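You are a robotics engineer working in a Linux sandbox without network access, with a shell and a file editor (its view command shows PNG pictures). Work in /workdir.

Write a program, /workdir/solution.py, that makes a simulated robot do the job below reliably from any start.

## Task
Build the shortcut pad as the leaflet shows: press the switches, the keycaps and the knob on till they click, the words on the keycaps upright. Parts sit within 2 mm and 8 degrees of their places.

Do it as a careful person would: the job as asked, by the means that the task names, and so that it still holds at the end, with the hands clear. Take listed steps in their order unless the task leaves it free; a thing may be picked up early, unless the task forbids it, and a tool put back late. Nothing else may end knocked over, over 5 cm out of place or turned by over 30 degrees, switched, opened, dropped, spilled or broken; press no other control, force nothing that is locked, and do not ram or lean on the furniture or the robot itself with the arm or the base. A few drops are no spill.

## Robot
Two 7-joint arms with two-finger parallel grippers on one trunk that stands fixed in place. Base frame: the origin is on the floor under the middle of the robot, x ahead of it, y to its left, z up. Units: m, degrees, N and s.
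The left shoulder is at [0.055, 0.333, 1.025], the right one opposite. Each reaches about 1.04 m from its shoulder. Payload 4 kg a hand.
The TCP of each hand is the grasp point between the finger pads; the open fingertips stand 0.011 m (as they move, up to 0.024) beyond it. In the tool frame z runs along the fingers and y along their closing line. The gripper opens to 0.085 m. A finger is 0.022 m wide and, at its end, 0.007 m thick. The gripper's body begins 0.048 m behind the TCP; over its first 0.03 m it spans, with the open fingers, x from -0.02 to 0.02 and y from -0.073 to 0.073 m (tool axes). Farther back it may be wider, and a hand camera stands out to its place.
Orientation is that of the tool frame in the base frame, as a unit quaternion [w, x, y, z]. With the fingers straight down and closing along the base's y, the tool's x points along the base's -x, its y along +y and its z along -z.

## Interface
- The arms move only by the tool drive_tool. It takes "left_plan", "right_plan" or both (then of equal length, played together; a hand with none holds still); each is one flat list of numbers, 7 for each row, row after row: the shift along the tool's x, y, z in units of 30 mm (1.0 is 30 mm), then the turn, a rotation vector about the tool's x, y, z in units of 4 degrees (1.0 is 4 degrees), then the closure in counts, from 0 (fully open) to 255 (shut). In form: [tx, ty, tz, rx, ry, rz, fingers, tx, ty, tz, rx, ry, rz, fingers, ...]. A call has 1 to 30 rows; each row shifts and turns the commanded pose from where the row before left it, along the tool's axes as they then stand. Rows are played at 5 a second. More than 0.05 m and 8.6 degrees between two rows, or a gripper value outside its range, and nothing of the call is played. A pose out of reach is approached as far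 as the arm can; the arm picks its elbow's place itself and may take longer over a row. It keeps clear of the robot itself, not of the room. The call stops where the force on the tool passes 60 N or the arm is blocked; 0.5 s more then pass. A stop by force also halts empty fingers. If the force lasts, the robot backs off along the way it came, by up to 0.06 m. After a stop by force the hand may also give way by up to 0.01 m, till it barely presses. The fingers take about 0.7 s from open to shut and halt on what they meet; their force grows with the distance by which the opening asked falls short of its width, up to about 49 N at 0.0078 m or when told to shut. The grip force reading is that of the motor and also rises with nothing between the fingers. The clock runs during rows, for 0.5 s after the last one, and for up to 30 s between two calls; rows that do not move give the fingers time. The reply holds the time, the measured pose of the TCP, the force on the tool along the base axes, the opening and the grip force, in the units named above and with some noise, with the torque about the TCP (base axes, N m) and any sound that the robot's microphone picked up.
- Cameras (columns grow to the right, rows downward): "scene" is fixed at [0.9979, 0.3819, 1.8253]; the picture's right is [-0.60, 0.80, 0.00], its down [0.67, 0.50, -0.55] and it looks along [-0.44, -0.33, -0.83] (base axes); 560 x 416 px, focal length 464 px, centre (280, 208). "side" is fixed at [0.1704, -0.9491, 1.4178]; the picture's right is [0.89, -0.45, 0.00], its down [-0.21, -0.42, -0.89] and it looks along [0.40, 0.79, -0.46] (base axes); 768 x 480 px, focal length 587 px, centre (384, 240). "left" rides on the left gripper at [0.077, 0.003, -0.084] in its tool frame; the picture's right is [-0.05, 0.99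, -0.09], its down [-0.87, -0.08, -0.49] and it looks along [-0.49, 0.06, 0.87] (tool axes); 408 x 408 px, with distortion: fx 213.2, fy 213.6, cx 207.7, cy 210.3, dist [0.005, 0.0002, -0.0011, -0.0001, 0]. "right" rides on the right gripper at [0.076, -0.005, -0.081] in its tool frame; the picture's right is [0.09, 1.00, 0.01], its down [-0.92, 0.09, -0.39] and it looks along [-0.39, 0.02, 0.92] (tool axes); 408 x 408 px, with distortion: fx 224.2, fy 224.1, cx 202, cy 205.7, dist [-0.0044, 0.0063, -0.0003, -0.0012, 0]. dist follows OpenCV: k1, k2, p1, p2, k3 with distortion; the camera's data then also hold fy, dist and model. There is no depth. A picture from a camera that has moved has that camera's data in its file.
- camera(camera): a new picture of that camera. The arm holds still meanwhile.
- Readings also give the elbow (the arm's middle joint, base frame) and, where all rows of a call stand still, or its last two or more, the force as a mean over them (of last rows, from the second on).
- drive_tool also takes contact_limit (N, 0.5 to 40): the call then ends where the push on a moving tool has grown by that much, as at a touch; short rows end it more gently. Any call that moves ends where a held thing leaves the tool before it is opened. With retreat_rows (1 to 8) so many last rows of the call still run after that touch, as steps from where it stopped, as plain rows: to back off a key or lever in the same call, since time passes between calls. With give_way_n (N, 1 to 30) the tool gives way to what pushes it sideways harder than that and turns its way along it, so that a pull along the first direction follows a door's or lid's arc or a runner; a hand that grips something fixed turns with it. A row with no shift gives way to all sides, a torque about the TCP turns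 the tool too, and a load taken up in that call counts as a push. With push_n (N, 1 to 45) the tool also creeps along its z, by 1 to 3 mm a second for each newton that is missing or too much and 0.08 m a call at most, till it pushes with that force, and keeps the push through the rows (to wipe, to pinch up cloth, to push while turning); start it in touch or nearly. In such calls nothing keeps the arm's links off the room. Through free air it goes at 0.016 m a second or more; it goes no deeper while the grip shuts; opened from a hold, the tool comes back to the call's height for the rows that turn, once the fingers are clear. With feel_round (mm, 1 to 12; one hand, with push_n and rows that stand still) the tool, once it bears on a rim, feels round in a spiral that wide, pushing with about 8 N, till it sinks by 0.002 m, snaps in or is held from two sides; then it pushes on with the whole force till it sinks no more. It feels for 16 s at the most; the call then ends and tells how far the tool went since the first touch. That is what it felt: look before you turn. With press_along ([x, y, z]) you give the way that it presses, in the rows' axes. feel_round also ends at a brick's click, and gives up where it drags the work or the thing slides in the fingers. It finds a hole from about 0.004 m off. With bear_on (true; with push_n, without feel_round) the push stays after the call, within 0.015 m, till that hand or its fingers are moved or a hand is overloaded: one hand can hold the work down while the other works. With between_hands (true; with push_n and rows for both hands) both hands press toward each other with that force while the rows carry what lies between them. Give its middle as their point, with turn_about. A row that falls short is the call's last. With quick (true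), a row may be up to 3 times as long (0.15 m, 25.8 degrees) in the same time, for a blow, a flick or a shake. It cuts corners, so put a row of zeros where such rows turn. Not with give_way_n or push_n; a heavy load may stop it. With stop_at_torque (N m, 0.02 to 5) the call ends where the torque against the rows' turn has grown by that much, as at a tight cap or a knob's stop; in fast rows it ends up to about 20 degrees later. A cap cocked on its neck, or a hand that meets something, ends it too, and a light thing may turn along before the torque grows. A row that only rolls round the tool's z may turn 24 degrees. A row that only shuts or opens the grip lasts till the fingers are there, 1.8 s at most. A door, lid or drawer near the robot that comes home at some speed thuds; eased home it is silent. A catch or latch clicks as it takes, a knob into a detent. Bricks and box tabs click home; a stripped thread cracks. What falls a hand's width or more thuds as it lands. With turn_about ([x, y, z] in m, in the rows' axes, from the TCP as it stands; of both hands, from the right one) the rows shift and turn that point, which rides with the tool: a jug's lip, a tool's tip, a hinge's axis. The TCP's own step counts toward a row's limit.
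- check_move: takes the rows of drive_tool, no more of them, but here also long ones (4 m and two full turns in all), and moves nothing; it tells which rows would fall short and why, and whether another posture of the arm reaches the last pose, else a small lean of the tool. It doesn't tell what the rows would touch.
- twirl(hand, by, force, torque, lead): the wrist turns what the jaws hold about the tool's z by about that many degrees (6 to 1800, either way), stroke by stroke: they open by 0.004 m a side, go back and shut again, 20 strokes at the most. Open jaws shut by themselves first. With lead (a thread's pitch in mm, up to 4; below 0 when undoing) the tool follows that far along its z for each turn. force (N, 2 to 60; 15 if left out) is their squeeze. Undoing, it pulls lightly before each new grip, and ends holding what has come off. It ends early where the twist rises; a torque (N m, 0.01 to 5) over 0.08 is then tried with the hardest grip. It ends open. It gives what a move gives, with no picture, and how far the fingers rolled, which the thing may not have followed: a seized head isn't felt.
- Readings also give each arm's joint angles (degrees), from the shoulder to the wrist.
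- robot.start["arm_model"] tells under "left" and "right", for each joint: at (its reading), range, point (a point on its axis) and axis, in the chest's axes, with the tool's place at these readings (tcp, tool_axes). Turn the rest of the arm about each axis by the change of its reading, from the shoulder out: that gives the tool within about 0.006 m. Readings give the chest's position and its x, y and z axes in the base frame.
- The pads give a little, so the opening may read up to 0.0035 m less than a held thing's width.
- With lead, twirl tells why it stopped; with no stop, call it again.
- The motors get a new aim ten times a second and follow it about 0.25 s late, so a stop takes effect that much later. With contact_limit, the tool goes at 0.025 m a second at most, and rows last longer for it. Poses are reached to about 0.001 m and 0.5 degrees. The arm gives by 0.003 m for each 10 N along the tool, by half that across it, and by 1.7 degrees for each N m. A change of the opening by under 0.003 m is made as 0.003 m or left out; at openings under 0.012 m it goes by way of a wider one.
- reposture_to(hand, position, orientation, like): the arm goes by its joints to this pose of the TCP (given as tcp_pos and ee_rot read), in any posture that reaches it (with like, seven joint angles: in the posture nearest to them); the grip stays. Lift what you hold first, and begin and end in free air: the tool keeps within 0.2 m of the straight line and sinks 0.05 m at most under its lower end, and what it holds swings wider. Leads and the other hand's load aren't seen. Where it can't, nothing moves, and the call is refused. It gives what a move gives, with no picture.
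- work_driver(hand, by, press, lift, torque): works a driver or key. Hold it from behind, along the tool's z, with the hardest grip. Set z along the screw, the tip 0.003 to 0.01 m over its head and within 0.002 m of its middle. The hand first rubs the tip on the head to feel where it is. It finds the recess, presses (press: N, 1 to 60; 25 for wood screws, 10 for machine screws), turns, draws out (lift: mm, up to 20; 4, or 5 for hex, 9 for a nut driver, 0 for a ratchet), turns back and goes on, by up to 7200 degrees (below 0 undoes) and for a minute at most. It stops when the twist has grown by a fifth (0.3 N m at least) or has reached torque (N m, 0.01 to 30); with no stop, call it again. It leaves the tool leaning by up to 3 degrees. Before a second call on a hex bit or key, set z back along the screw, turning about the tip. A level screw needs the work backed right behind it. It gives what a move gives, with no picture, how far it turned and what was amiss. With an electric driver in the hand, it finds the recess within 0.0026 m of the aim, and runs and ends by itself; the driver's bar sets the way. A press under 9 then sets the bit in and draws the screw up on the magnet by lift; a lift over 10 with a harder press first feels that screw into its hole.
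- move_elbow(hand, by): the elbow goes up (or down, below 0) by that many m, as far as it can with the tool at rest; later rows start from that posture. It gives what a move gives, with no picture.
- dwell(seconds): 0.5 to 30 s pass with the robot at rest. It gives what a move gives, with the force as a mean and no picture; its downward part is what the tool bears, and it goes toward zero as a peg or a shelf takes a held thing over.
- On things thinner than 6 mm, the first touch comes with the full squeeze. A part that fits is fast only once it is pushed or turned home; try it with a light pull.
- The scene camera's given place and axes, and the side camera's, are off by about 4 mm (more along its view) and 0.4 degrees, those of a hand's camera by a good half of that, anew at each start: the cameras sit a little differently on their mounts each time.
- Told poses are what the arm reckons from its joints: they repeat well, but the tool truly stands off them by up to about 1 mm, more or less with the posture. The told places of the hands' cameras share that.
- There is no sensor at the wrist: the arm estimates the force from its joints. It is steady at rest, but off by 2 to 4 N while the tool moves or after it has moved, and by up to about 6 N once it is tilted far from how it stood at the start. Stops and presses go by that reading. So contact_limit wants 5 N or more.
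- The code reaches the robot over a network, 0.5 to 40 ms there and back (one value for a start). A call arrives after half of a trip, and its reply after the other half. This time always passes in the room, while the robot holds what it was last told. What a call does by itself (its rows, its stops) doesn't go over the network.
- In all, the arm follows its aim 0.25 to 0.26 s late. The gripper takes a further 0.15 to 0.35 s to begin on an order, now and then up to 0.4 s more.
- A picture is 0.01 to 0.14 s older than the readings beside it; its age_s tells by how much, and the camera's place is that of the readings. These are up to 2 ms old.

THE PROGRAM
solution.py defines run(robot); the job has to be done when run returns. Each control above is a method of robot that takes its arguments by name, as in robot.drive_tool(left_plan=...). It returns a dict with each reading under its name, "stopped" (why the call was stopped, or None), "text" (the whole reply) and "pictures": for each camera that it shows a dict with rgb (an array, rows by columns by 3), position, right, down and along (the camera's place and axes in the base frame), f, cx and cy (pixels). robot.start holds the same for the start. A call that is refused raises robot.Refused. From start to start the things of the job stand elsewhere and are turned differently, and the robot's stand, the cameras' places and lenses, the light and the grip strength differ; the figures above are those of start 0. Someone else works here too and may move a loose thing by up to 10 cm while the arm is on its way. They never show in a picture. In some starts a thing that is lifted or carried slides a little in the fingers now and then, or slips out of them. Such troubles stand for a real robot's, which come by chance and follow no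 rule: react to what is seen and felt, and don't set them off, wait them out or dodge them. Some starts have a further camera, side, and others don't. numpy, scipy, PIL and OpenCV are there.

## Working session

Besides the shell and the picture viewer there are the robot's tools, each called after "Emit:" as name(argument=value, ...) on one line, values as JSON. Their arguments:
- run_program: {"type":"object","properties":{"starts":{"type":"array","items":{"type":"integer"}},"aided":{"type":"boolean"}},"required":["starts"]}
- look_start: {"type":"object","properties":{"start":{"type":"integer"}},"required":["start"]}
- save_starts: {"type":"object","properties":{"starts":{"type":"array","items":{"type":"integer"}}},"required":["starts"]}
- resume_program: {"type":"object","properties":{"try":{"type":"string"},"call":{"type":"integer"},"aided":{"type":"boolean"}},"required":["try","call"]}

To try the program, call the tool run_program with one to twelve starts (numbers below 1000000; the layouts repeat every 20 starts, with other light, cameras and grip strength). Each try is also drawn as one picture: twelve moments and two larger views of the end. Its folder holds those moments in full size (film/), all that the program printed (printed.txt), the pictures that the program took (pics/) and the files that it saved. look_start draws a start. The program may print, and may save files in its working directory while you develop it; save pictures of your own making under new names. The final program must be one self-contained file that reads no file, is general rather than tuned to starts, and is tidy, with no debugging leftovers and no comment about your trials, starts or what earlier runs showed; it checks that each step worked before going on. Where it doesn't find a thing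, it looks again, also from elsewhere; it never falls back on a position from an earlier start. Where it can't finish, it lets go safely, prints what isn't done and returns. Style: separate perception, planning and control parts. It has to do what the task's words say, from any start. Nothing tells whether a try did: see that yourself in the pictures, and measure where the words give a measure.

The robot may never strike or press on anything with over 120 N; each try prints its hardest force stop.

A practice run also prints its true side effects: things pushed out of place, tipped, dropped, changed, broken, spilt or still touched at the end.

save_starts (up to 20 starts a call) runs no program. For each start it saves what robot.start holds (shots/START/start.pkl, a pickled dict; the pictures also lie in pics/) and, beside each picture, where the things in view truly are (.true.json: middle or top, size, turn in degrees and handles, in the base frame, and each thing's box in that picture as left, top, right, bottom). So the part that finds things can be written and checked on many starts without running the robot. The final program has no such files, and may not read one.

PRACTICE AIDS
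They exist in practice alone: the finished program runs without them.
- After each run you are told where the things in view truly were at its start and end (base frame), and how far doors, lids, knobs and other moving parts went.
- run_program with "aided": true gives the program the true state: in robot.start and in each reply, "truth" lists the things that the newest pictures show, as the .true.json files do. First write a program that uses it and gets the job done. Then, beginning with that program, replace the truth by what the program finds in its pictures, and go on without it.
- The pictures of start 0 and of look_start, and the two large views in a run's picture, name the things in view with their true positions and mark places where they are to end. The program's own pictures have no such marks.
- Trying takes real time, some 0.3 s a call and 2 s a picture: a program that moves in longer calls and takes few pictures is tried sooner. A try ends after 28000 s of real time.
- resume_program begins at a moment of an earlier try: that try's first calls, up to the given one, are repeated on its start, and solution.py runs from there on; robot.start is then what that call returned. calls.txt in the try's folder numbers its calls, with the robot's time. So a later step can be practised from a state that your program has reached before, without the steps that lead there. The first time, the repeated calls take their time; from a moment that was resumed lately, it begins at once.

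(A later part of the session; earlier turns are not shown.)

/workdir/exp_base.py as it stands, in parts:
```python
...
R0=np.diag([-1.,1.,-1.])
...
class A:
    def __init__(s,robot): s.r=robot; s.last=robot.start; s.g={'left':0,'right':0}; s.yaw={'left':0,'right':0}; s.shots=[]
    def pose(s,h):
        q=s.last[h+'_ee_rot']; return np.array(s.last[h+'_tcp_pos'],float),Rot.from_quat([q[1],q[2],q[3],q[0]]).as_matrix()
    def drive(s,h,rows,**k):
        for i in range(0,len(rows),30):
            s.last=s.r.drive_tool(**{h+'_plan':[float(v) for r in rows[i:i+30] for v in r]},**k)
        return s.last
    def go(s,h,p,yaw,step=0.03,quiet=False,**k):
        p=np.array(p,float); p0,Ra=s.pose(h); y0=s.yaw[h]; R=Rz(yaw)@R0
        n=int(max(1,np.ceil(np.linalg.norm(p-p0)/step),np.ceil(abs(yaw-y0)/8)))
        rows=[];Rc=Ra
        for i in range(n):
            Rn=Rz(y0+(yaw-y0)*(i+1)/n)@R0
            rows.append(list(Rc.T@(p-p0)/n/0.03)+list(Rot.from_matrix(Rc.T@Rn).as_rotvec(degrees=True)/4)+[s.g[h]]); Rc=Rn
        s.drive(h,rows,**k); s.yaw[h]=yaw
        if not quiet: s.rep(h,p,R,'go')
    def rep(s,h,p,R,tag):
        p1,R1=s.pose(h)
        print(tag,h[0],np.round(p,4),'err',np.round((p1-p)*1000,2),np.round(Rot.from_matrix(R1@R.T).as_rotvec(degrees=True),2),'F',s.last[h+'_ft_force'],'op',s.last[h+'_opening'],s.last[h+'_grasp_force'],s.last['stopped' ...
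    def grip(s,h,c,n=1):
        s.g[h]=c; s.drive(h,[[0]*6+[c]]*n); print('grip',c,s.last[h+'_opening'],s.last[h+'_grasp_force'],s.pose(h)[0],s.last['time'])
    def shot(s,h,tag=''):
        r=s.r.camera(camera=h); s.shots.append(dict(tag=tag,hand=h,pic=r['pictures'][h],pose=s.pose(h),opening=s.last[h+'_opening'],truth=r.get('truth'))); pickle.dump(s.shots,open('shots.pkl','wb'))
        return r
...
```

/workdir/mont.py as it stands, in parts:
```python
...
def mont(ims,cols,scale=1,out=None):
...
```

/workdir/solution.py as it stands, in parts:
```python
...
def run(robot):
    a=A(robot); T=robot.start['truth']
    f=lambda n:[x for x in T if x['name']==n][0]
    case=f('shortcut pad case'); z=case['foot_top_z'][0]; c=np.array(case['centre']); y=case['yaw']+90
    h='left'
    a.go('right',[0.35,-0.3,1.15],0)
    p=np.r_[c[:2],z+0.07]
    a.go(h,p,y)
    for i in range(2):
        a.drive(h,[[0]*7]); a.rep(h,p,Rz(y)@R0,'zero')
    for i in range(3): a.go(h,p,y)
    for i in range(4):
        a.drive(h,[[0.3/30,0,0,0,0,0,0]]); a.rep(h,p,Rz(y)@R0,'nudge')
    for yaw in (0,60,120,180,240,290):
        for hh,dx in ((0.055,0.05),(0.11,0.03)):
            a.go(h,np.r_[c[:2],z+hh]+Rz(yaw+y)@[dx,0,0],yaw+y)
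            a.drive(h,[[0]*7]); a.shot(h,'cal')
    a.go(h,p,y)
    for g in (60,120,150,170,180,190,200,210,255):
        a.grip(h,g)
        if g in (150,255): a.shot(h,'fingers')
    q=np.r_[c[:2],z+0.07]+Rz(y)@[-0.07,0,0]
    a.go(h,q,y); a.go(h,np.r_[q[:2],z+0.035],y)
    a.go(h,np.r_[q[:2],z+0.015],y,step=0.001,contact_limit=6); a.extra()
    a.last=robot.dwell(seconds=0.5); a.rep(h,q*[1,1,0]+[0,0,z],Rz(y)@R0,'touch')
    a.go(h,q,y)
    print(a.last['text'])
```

```bash
cd /workdir; head -24 runs/004_start17/printed.txt | cut -c1-130; ls runs/004_start17
cat > geo.py <<'E'
import numpy as np, cv2, pickle
def proj(pic,P):
    R=np.array([pic['right'],pic['down'],pic['along']],float); X=(np.asarray(P)-pic['position'])@R.T
    x=X[...,0]/X[...,2]; y=X[...,1]/X[...,2]
    k1,k2,p1,p2,k3=pic.get('dist',[0]*5); r2=x*x+y*y; d=1+k1*r2+k2*r2**2+k3*r2**3
    xd=x*d+2*p1*x*y+p2*(r2+2*x*x); yd=y*d+p1*(r2+2*y*y)+2*p2*x*y
    return np.stack([pic['f']*xd+pic['cx'],pic.get('fy',pic['f'])*yd+pic['cy']],-1)
def ortho(pic,c,yaw,z,w,h,res):
    a=np.radians(yaw); ex=np.array([np.cos(a),np.sin(a),0]); ey=np.array([-np.sin(a),np.cos(a),0])
    u=(np.arange(int(w/res))+.5)*res-w/2; v=h/2-(np.arange(int(h/res))+.5)*res
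    P=np.array([c[0],c[1],z])+u[None,:,None]*ex+v[:,None,None]*ey
    q=proj(pic,P).astype(np.float32)
    return cv2.remap(pic['rgb'][...,::-1].copy(),q[...,0],q[...,1],cv2.INTER_CUBIC)
E
python3 - <<'E'
from geo import *; from mont import mont
S=pickle.load(open('runs/004_start17/shots.pkl','rb'))
print({k:v for k,v in S[0]['pic'].items() if k!='rgb'}, S[0]['pose'])
ims=[ortho(s['pic'],[0.582,0.089],-80,0.852+0.018,0.2,0.12,0.00033) for s in S[:12:2]]
mont(ims+[cv2.resize(s['pic']['rgb'][45:,:,::-1],None,fx=1,fy=1) for s in S[12:]],2,1,'pics/a.png')
E
```

```text
go r [ 0.35 -0.3   1.15] err [-0.5 -0.3 -0.1] [ 0.11 -0.11  0.  ] F [0.5, 0.0, -0.4] op 0.0851 0.0 None 2.6
go l [0.582 0.089 0.922] err [ 0.1 -0.6  0.5] [ 0.24 -0.09  0.21] F [-1.5, 1.0, 0.4] op 0.0851 0.0 None 5.1
zero l [0.582 0.089 0.922] err [ 0.  -0.1  0.4] [ 0.13 -0.22  0.21] F [-0.2, -0.4, -1.3] op 0.0851 0.0 None 5.8
zero l [0.582 0.089 0.922] err [ 0.  -0.1  0.6] [ 0.13 -0.22  0.21] F [-0.1, -0.4, -1.2] op 0.0851 0.0 None 6.5
go l [0.582 0.089 0.922] err [ 0.   0.4 -0.5] [ 0.08  0.35 -0.24] F [0.2, 0.8, -0.5] op 0.0851 0.0 None 7.2
go l [0.582 0.089 0.922] err [ 0.4 -0.8  1.1] [-0.31 -0.37  0.21] F [-0.7, 0.1, -0.9] op 0.0851 0.1 None 8.0
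go l [0.582 0.089 0.922] err [-0.3  0.3 -0.4] [ 0.08  0.35 -0.36] F [0.0, -0.2, -0.4] op 0.0851 0.0 None 8.7
nudge l [0.582 0.089 0.922] err [-0.1  0.6 -0.6] [ 0.08  0.35 -0.36] F [0.0, -0.2, -0.6] op 0.0851 0.1 None 9.4
nudge l [0.582 0.089 0.922] err [-1.3  0.3 -1. ] [ 0.08  0.35 -0.36] F [0.2, 0.7, -1.3] op 0.0851 0.1 None 10.1
nudge l [0.582 0.089 0.922] err [-1.2  0.3 -0.9] [ 0.08  0.35 -0.36] F [0.4, 1.1, -1.3] op 0.0851 0.1 None 10.8
nudge l [0.582 0.089 0.922] err [-1.2  0.3 -1. ] [ 0.08  0.35 -0.36] F [0.2, 1.0, -1.2] op 0.0851 0.0 None 11.5
go l [0.6312 0.0977 0.907 ] err [-0.44  0.02 -0.3 ] [0.23 0.02 0.21] F [-0.1, -0.5, 0.8] op 0.0851 0.1 None 12.4
go l [0.6115 0.0942 0.962 ] err [ 0.46 -0.11  0.1 ] [-0.02  0.23  0.21] F [0.7, -0.5, -1.0] op 0.0851 0.1 None 14.1
go l [0.5991 0.136  0.907 ] err [0.1  0.42 0.  ] [-0.07  0.09 -0.11] F [0.9, -1.6, 0.1] op 0.0851 0.0 None 16.9
go l [0.5923 0.1172 0.962 ] err [-0.46 -0.79 -0.2 ] [ 0.2  -0.28  0.3 ] F [0.3, 0.2, -0.6] op 0.0851 0.0 None 18.6
go l [0.5499 0.1273 0.907 ] err [-0.66 -0.2  -0.4 ] [-0.36  0.04 -0.05] F [0.8, 0.4, 0.0] op 0.0851 0.1 None 21.4
go l [0.5627 0.112  0.962 ] err [-0.12  0.02  0.  ] [0.15 0.06 0.2 ] F [0.7, -0.1, -1.2] op 0.0851 0.0 None 23.0
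go l [0.5328 0.0803 0.907 ] err [ 0.14 -0.62 -0.2 ] [-0.1  -0.12  0.21] F [0.3, 0.9, -0.2] op 0.0851 0.1 None 25.9
go l [0.5525 0.0838 0.962 ] err [-0.76 -0.19  1.1 ] [-0.1  -0.12 -0.02] F [1.1, 0.4, -1.0] op 0.0851 0.0 None 27.5
go l [0.5649 0.042  0.907 ] err [ 0.2  -0.02 -0.6 ] [0.25 0.04 0.05] F [0.8, 0.6, 0.1] op 0.0851 0.1 None 30.4
go l [0.5717 0.0608 0.962 ] err [0.46 0.29 0.4 ] [ 0.16 -0.03 -0.11] F [0.2, 0.8, -0.9] op 0.0851 0.0 None 32.0
go l [0.607  0.0457 0.907 ] err [ 0.2 -1.  -0.2] [-0.2   0.11  0.41] F [0.7, 1.3, 0.3] op 0.0851 0.1 None 34.6
go l [0.597 0.063 0.962] err [-0.9  -0.02 -0.1 ] [-0.02 -0.26 -0.26] F [2.0, -0.7, -2.0] op 0.0851 0.1 None 36.3
go l [0.582 0.089 0.922] err [ 0.   0.2 -0.6] [-0.21 -0.25 -0.13] F [1.1, 0.6, -0.5] op 0.0851 0.0 None 45.5
calls.txt
film
film.png
pics
printed.txt
shots.pkl
solution.py
{'position': array([0.5558, 0.081 , 0.9892]), 'right': array([-0.2452,  0.9663, -0.0786]), 'down': array([0.8948, 0.2568, 0.3653]), 'along': array([ 0.3731,  0.0192, -0.9276]), 'f': 225.1, 'cx': 205.0, 'cy': 212.9, 'fy': 225.9, 'dist': array([-0.015 ,  0.0128,  0.0008,  0.0005,  0.    ]), 'model': 'radial', 'age_s': 0.091} (array([0.6306, 0.0976, 0.9072]), array([[-0.98414908, -0.17730228,  0.00380622],
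       [-0.17729428,  0.98415508,  0.00234814],
       [-0.00416224,  0.00163609, -0.99999   ]]))
```

View /workdir/pics/a.png

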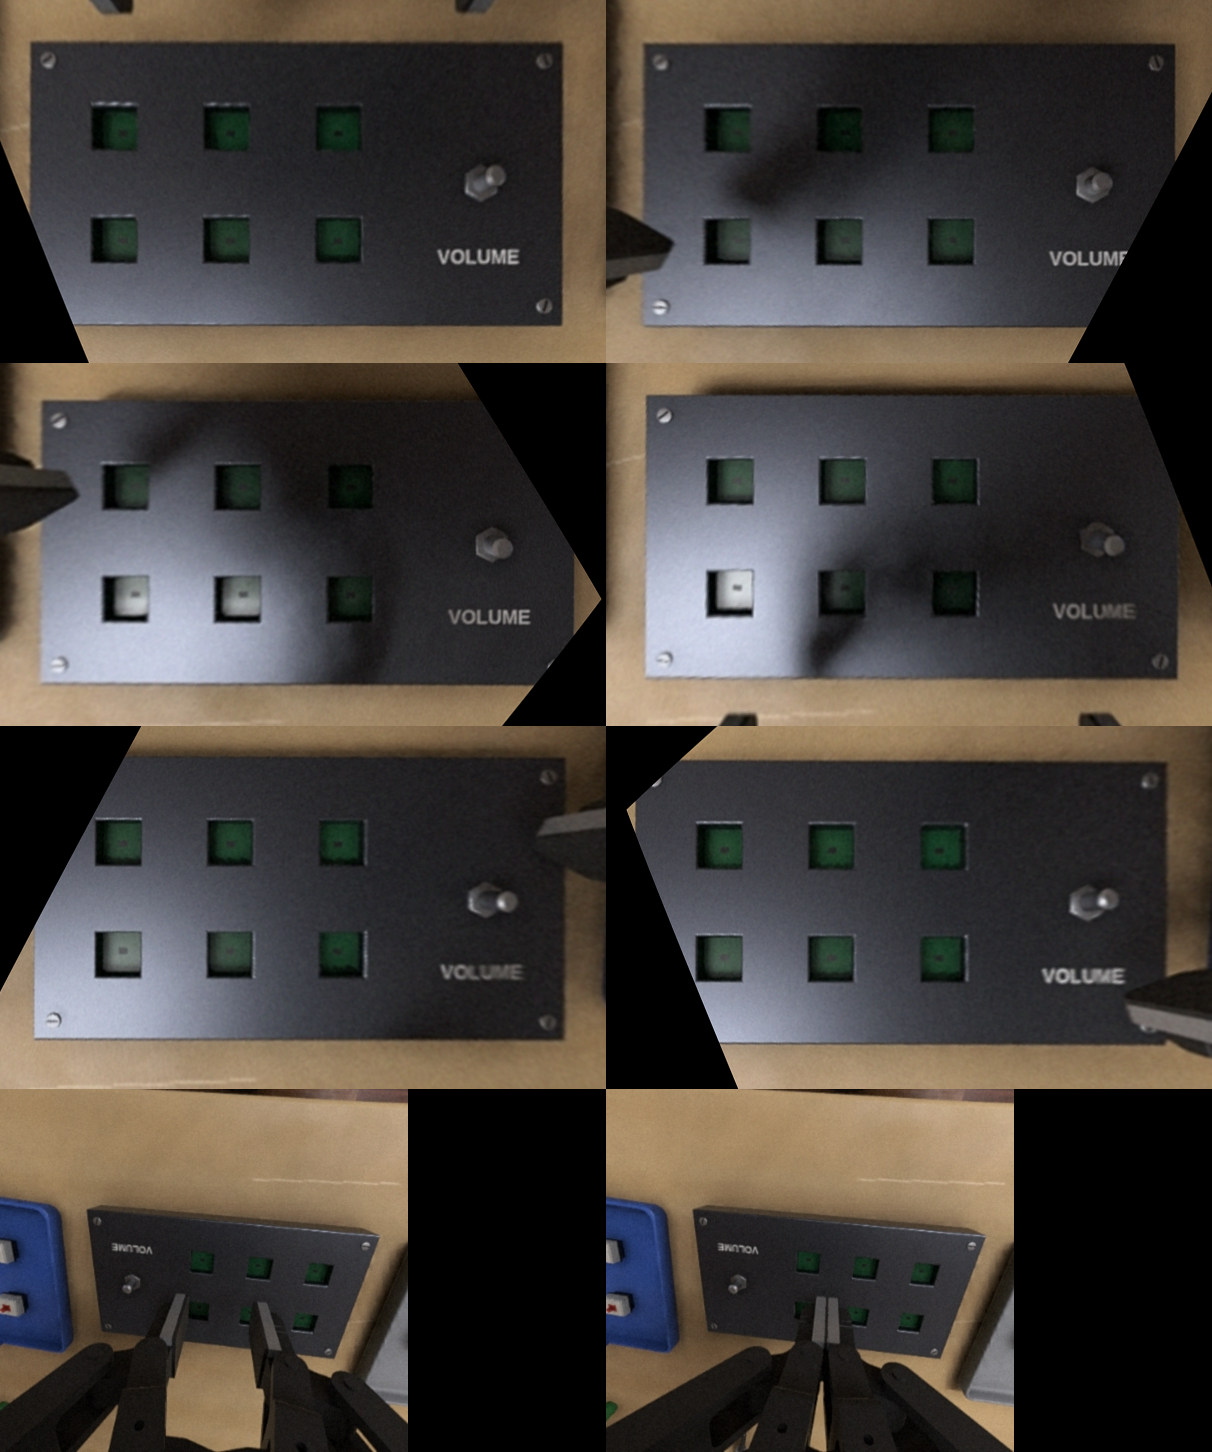

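```bash
cd /workdir; cat > fitgeo.py <<'E'
from geo import *; from mont import mont
from scipy.spatial.transform import Rotation as Rot
from scipy.optimize import least_squares
from scipy.ndimage import map_coordinates, gaussian_filter1d
import sys
S=[s for s in pickle.load(open(sys.argv[1],'rb')) if s['tag']=='cal']
def corr(s,m):
    p=dict(s['pic']); R=np.array([p['right'],p['down'],p['along']]).T
    p['position']=p['position']+s['pose'][1]@m[:3]*1e-3
    R=R@Rot.from_rotvec(m[3:6],degrees=True).as_matrix()
    p['right'],p['down'],p['along']=R.T; return p
def world(c,P):
    return P@Rot.from_euler('z',c[2],degrees=True).as_matrix().T+[c[0]*1e-3,c[1]*1e-3,c[3]*1e-3]
def rect(w,h,n):
    P=[];N=[]
    for nx,ny in ((1,0),(-1,0),(0,1),(0,-1)):
        for t in np.linspace(-.9,.9,n if ny else n//2):
            P.append([nx*w/2+t*w/2*abs(ny),ny*h/2+t*h/2*abs(nx),0]);N.append([nx,ny,0])
    return np.array(P),np.array(N,float)
def edges(s,p,c,P,N,r):
    W=world(c,P); Wn=world(c,P+N*1e-3)
    vis=((p['position']-W)*(Wn-W)).sum(1)<0
    q=proj(p,W); T=np.cross(Wn-W,[0,0,1]); t=proj(p,W+T)-q; t/=np.linalg.norm(t,axis=1)[:,None]; n=t[:,::-1]*[1,-1]
    n*=np.sign(((proj(p,Wn)-q)*n).sum(1))[:,None]
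    d=np.arange(-r,r+.01,.25); Q=q[:,None,None]+d[None,:,None,None]*n[:,None,None]+np.arange(-2,3)[None,None,:,None]*t[:,None,None]
    im=p['rgb'].astype(float)
    prof=np.stack([map_coordinates(im[...,k],[Q[...,1]+OFF,Q[...,0]+OFF],order=1,mode='nearest').mean(2) for k in range(3)],-1)
    g=np.linalg.norm(gaussian_filter1d(prof,2.5,axis=1,order=1),axis=2)*4
    k=g[:,1:-1].argmax(1)+1; i=np.arange(len(k)); a,b,cc=g[i,k-1],g[i,k],g[i,k+1]
    off=d[k]+.25*.5*(a-cc)/np.minimum(a-2*b+cc,-1e-6)
    ok=vis&(b>12)&(q>8).all(1)&(q<400).all(1)&(b>=a)&(b>=cc)
    return P[ok],N[ok],(q+off[:,None]*n)[ok],n[ok]
for OFF in (0,-0.5):
  x=np.array([582,89,-80,870,0,0,0,0,0,0,0.])
  P,N=rect(.176,.094,40)
  for r in (10,6,3,3):
    obs=[edges(s,corr(s,np.r_[x[4:6],0,x[6:9]]),x[:4],P,N,r) for s in S]
    def res(x,split=False):
        o=[((proj(corr(s,np.r_[x[4:6],0,x[6:9]]),world(x[:4],P+N*x[9:11][(abs(N[:,1])>.5)*1][:,None]*1e-3))-q)*n).sum(1) for s,(P,N,q,n) in zip(S,obs)]
        return o if split else np.concatenate(o)
    x=least_squares(res,x,loss='cauchy',f_scale=r/8).x
  print(OFF,np.round(x,2),'med',np.round([np.median(abs(o)) for o in res(x,True)],2),[len(o) for o in res(x,True)])
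acc=[]
for s in S:
    p=corr(s,np.r_[x[4:6],0,x[6:9]]); p['cx']+=OFF;p['cy']+=OFF
    acc.append(ortho(p,x[:2]*1e-3,x[2],x[3]*1e-3,.19,.11,.000125))
M=np.median(acc,0); M=(255*(M/255)**.6).astype(np.uint8)
for k in range(-9,10):
    cv2.line(M,(760+k*80,0),(760+k*80,25),(0,0,255)); cv2.line(M,(0,440+k*80),(25,440+k*80),(0,0,255))
cv2.imwrite('pics/a.png',M); np.save('casemed.npy',np.median(acc,0))
E
python3 fitgeo.py runs/004_start17/shots.pkl
```

```text
0 [ 5.8279e+02  8.9810e+01 -7.9270e+01  8.7034e+02 -1.5400e+00 -1.5200e+00
 -1.4000e-01  2.0000e-01 -8.6000e-01 -4.1000e-01 -3.2000e-01] med [0.15 0.19 0.17 0.3  0.33 0.28 0.22 0.16 0.23 0.29 0.09 0.15] [107, 119, 97, 120, 66, 104, 94, 103, 89, 98, 87, 120]
-0.5 [ 5.8280e+02  8.9790e+01 -7.9670e+01  8.7037e+02 -1.4700e+00 -1.6500e+00
 -3.0000e-02  6.0000e-02 -4.6000e-01 -4.0000e-01 -3.1000e-01] med [0.14 0.16 0.18 0.31 0.31 0.27 0.23 0.2  0.23 0.28 0.07 0.17] [107, 120, 97, 120, 66, 105, 94, 103, 89, 98, 87, 120]
```

View /workdir/pics/a.png

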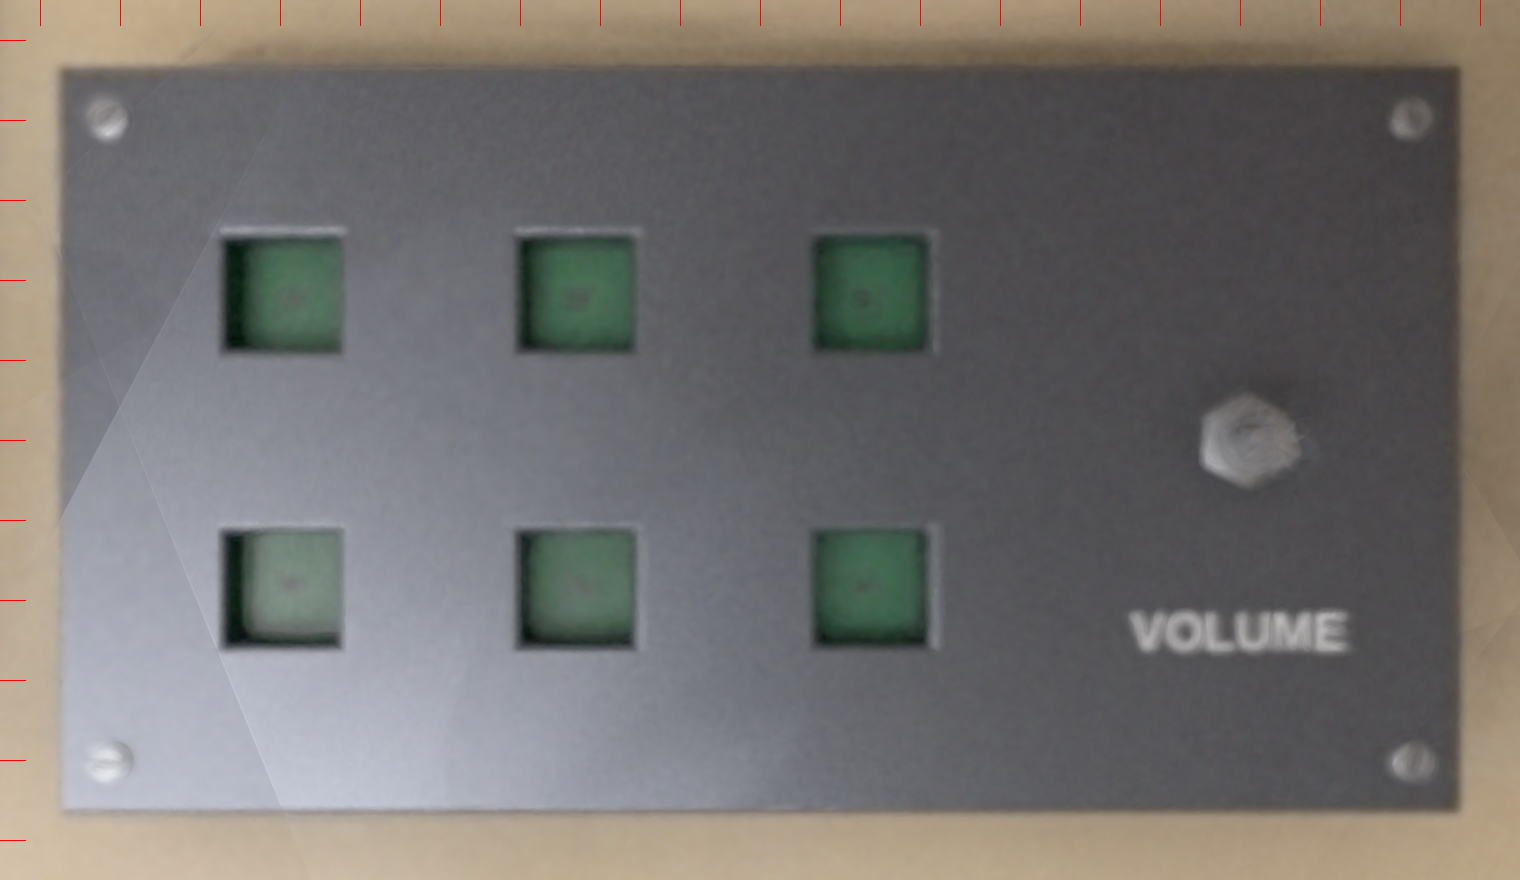

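```bash
cd /workdir
python3 - <<'E'
s=open('exp_base.py').read()
s=s.replace("s.shots=[]\n","s.shots=[]; s.aim={h:s.pose(h) for h in s.g}\n",1)
s=s.replace("p=np.array(p,float); p0,Ra=s.pose(h);","p=np.array(p,float); p0,Ra=s.aim[h];")
s=s.replace("s.drive(h,rows,**k); s.yaw[h]=yaw","s.drive(h,rows+([] if k else [[0]*6+[s.g[h]]]),**k); s.yaw[h]=yaw; s.aim[h]=(p,R)\n        if s.last['stopped'] or 'push_n' in k or np.linalg.norm(s.pose(h)[0]-p)>0.003: s.aim[h]=(s.pose(h)[0],R)")
s=s.replace("    def rep(","""    def goR(s,h,p,R):
        p=np.array(p,float); p0,Ra=s.aim[h]; rv=Rot.from_matrix(Ra.T@R).as_rotvec(degrees=True)
        n=int(max(1,np.ceil(np.linalg.norm(p-p0)/0.03),np.ceil(np.linalg.norm(rv)/8))); rows=[];Rc=Ra
        for i in range(n):
            rows.append(list(Rc.T@(p-p0)/n/0.03)+list(rv/n/4)+[s.g[h]]); Rc=Rc@Rot.from_rotvec(rv/n,degrees=True).as_matrix()
        s.drive(h,rows+[[0]*6+[s.g[h]]]); s.aim[h]=(p,R); s.rep(h,p,R,'goR')
        if np.linalg.norm(s.pose(h)[0]-p)>0.003: s.aim[h]=s.pose(h)
    def rep(""")
open('exp_base.py','w').write(s)
E
cp exp_base.py solution.py; cat >> solution.py <<'E'
TIP=0.0246
def run(robot):
    a=A(robot); T=robot.start['truth']
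    f=lambda n:[x for x in T if x['name']==n][0]
    for h,o,name,g0,zs in (('right','left','key switch',170,(15.5,13.5,11.5,9.5,7.5,5.5,7)),('left','right','blue keycap',160,(9,6,3)),('left','right','volume knob',130,(14,10,6))):
        sg=1 if o=='left' else -1
        a.goR(o,[0.35,0.3*sg,1.1],R0); a.yaw[o]=0
        t=f(name); c=np.array(t['centre']); z=t['foot_top_z'][0]; y=t['yaw']+90
        a.g[h]=g0
        a.go(h,np.r_[c[:2],z+0.08],y,quiet=True)
        for zz in zs:
            a.grip(h,g0); a.go(h,np.r_[c[:2],z+zz*1e-3+TIP],y,step=0.015)
            a.grip(h,255); print('   ',name,zz,a.last[h+'_opening'])
        a.shot(h,'held')
        a.go(h,np.r_[c[:2],z+0.08],y,quiet=True); a.shot(h,'held')
        P=np.array([0.48,0,1.05]); a.go(h,P,0)
        for up in (0,30):
          for yaw in (0,):
            a.go(h,P,sg*60,quiet=True)
            tz=np.array([0,-sg*np.cos(np.radians(up+5)),np.sin(np.radians(up+5))]); ty=np.array([sg,0,0.]); tx=np.cross(ty,tz)
            if tx[2]>0: tx,ty=-tx,-ty
            R=np.array([tx,ty,tz]).T
            obj=P-[0,0,0.025]
            p=obj-R@[0.05,0,0.045]
            if up==0:
                r=robot.reposture_to(hand=o,position=(p+[0,sg*0.12,0]).tolist(),orientation=Rot.from_matrix(R).as_quat()[[3,0,1,2]].tolist()); a.last=r; a.aim[o]=(p+[0,sg*0.12,0],R)
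            a.goR(o,p,R); a.shot(o,'side')
        a.goR(o,p+[0,sg*0.15,0],R)
        a.last=robot.reposture_to(hand=o,position=[0.35,0.3*sg,1.1],orientation=[0,0,1,0],like=robot.start[o+'_joint angles']); a.aim[o]=(np.array([0.35,0.3*sg,1.1]),R0)
        a.go(h,np.r_[c[:2],z+0.08],y,quiet=True); a.go(h,np.r_[c[:2],z+zz*1e-3+TIP+0.0005],y,step=0.015); a.grip(h,g0); a.go(h,np.r_[c[:2],z+0.1],y,quiet=True); a.g[h]=0
    print('\n'*3000)
E
```

```text
(no output)
```

Emit:
run_program(starts=[17], aided=true)

```text
start 17: the program ran to its end; ended at 182 s after 96 calls; force stops 0; side effects: none; picture: runs/005_start17/film.png
truly, at the start (base frame, m): shortcut pad case middle [0.582, 0.089, 0.868], turned -80.0 degrees; key switch middle [0.647, -0.067, 0.865], turned -84.0 degrees; key switch middle [0.653, -0.116, 0.865], turned -84.0 degrees; key switch middle [0.658, -0.164, 0.865], turned -84.0 degrees; key switch middle [0.601, -0.072, 0.865], turned -84.0 degrees; key switch middle [0.606, -0.121, 0.865], turned -84.0 degrees; key switch middle [0.612, -0.17, 0.865], turned -84.0 degrees; blue keycap middle [0.531, 0.349, 0.861], turned -80.0 degrees; green keycap middle [0.575, 0.406, 0.861], turned -80.0 degrees; yellow keycap middle [0.54, 0.302, 0.861], turned -80.0 degrees; white keycap middle [0.591, 0.311, 0.861], turned -80.0 degrees; red keycap middle [0.583, 0.359, 0.861], turned -80.0 degrees; purple keycap middle [0.523, 0.397, 0.861], turned -80.0 degrees; volume knob middle [0.577, 0.254, 0.864], turned -80.0 degrees; switch tray middle [0.632, -0.118, 0.867], turned -84.0 degrees; keycap tray middle [0.564, 0.326, 0.866], turned -80.0 degrees
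truly, at the end (base frame, m):
```

```bash
cd /workdir; grep -E '^    |goR' runs/005_start17/printed.txt | cut -c1-150 | grep -v '0.35' ; python3 - <<'E'
from geo import *; from mont import mont
S=pickle.load(open('runs/005_start17/shots.pkl','rb'))
ims=[]
for s in S:
    im=s['pic']['rgb'][...,::-1]
    if s['tag']=='held':
        q=proj(s['pic'],s['pose'][0]-[0,0,0.02]); hp=s['pose'][0]
    else: q=proj(s['pic'],np.array([0.48,0,1.025]))
    c=cv2.getRectSubPix(im.copy(),(90,90),(float(q[0]),float(q[1])))
    ims.append((255*(c/255)**.7).astype(np.uint8))
mont(ims,4,4.5,'pics/a.png')
E
```

```text
    key switch 15.5 0.0
    key switch 13.5 0.0
    key switch 11.5 0.0
    key switch 9.5 0.0
    key switch 7.5 0.0147
    key switch 5.5 0.0152
    key switch 7 0.0147
goR l [0.48   0.0492 1.0709] err [-0.4  -0.19 -0.09] [ 0.02  0.04 -0.29] F [0.2, 3.4, 0.4] op 0.0851 0.0 None 48.3
goR l [0.48   0.0655 1.0401] err [-0.1  -3.54  9.05] [ 5.93 -0.69  0.1 ] F [1.0, 2.2, 0.4] op 0.0851 0.0 stopped in row 5 (left hand): the arm was blo
goR l [0.48   0.2155 1.0401] err [ -5.2  -87.94  19.75] [ 3.42 -2.09 -0.54] F [-1.4, 2.5, 0.6] op 0.0851 0.1 stopped in row 5 (left hand): the arm was
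    blue keycap 9 0.0
    blue keycap 6 0.0
    blue keycap 3 0.0
goR r [ 0.48   -0.0492  1.0709] err [ 0.    0.59 -0.09] [ 0.21 -0.06  0.17] F [2.0, -1.2, -1.2] op 0.0851 0.1 None 106.1
goR r [ 0.48   -0.0655  1.0401] err [ 0.4   0.34 -0.15] [ 0.2   0.07 -0.04] F [2.0, -2.7, -1.2] op 0.0851 0.1 None 108.5
goR r [ 0.48   -0.2155  1.0401] err [-0.7  -0.56  0.05] [ 0.09  0.11 -0.15] F [1.3, -2.1, -1.9] op 0.0851 0.0 None 110.3
    volume knob 14 0.0
    volume knob 10 0.0
    volume knob 6 0.0029
goR r [ 0.48   -0.0492  1.0709] err [-0.3   0.29  0.51] [0.04 0.11 0.  ] F [2.0, -1.4, -1.3] op 0.0851 0.0 None 160.5
goR r [ 0.48   -0.2155  1.0401] err [-0.5  -0.66  0.45] [ 0.17 -0.18 -0.18] F [2.0, -2.6, -2.0] op 0.0851 0.0 None 164.7
```

View /workdir/pics/a.png

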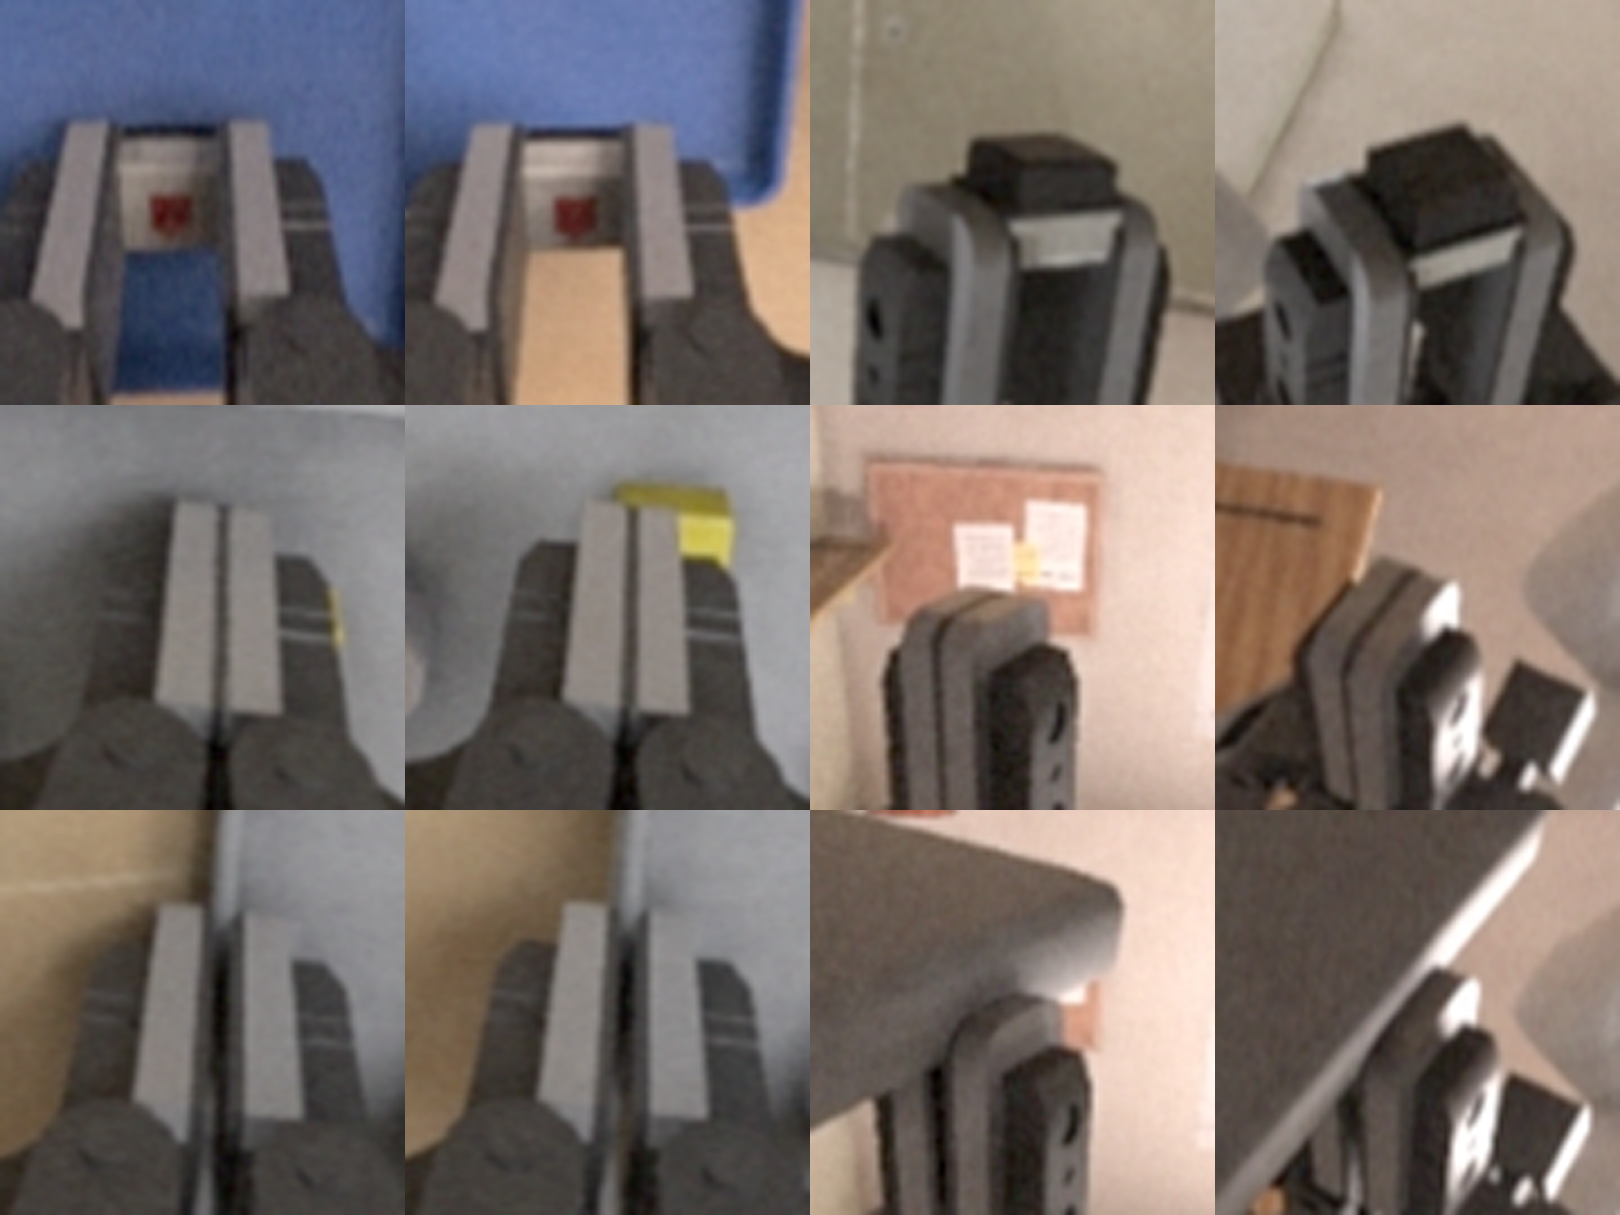

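```bash
cd /workdir; grep -v '^$' runs/005_start17/printed.txt | cut -c1-230 | sed -n '1,16p;29,46p'
```

```text
goR l [0.35 0.3  1.1 ] err [-0.1  0.1 -0.1] [ 0.   -0.11 -0.11] F [0.5, -0.2, -0.2] op 0.0851 0.0 None 1.6
grip 170 0.028 0.1 [ 0.6468 -0.0668  0.9357] 5.0
go r [ 0.647  -0.067   0.8961] err [0. 0. 0.] [-0.01  0.11 -0.16] F [1.0, -1.7, -0.2] op 0.028 0.0 None 6.3
grip 255 0.0 77.9 [ 0.647  -0.0669  0.8966] 7.8
    key switch 15.5 0.0
grip 170 0.028 0.1 [ 0.6469 -0.0671  0.8962] 8.9
go r [ 0.647  -0.067   0.8941] err [-0.1 -0.2  0. ] [-0.01  0.11 -0.16] F [1.7, -0.6, -0.5] op 0.028 0.2 None 9.8
grip 255 0.0 78.0 [ 0.647  -0.067   0.8967] 11.4
    key switch 13.5 0.0
grip 170 0.028 0.1 [ 0.6469 -0.067   0.8939] 12.5
go r [ 0.647  -0.067   0.8921] err [-0.4  0.  -0.3] [ 0.01 -0.11 -0.16] F [1.5, 0.2, -0.8] op 0.028 0.6 None 13.4
grip 255 0.0 77.8 [ 0.6473 -0.0661  0.8965] 15.1
    key switch 11.5 0.0
grip 170 0.028 0.0 [ 0.6473 -0.0662  0.8966] 16.8
go r [ 0.647  -0.067   0.8901] err [-0.3 -0.3  0.2] [ 0.25 -0.33 -0.27] F [0.4, 0.3, 0.0] op 0.028 0.0 None 17.8
grip 255 0.0 77.1 [ 0.6475 -0.0669  0.8965] 19.1
    key switch 7 0.0147
go r [0.48 0.   1.05] err [-0.5 -0.4  0.4] [-0.11  0.11  0.34] F [1.1, -0.5, 0.0] op 0.0147 87.8 None 33.4
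goR l [0.48   0.0492 1.0709] err [-0.4  -0.19 -0.09] [ 0.02  0.04 -0.29] F [0.2, 3.4, 0.4] op 0.0851 0.0 None 48.3
goR l [0.48   0.0655 1.0401] err [-0.1  -3.54  9.05] [ 5.93 -0.69  0.1 ] F [1.0, 2.2, 0.4] op 0.0851 0.0 stopped in row 5 (left hand): the arm was blocked (forearm on something outside); the commanded pose is now the measured one 
goR l [0.48   0.2155 1.0401] err [ -5.2  -87.94  19.75] [ 3.42 -2.09 -0.54] F [-1.4, 2.5, 0.6] op 0.0851 0.1 stopped in row 5 (left hand): the arm was blocked (forearm on something outside); the commanded pose is now the measured 
go r [ 0.647  -0.067   0.8881] err [-0.7 -1.1 -0.9] [ 0.22  0.13 -0.04] F [0.4, 0.4, 0.1] op 0.0147 87.8 None 66.0
grip 170 0.0285 0.1 [ 0.6462 -0.068   0.8872] 67.3
goR r [ 0.35 -0.3   1.1 ] err [-1.8 -0.1 -0.2] [ 0.23 -0.11 -0.11] F [0.9, -0.3, -0.7] op 0.0851 0.0 None 72.9
grip 160 0.032 0.1 [0.5307 0.3494 0.9357] 76.1
go l [0.531  0.349  0.8896] err [0.  0.3 0.7] [ 0.1   0.12 -0.02] F [-0.2, -1.0, 3.7] op 0.032 0.1 None 77.6
grip 255 0.0 77.8 [0.5314 0.3487 0.8914] 79.2
    blue keycap 9 0.0
grip 160 0.032 0.0 [0.5309 0.3498 0.8906] 80.7
go l [0.531  0.349  0.8866] err [0.  0.9 3.7] [ 0.47 -0.07 -0.02] F [-0.4, -2.3, 8.5] op 0.032 0.7 None 81.6
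grip 255 0.0 77.4 [0.5321 0.3502 0.8912] 83.1
    blue keycap 6 0.0
grip 160 0.032 0.0 [0.5318 0.3502 0.8912] 84.8
go l [0.531  0.349  0.8836] err [1.2 1.1 6.2] [ 0.75 -0.74  0.21] F [-2.4, 1.2, 15.7] op 0.0323 2.3 None 85.7
```

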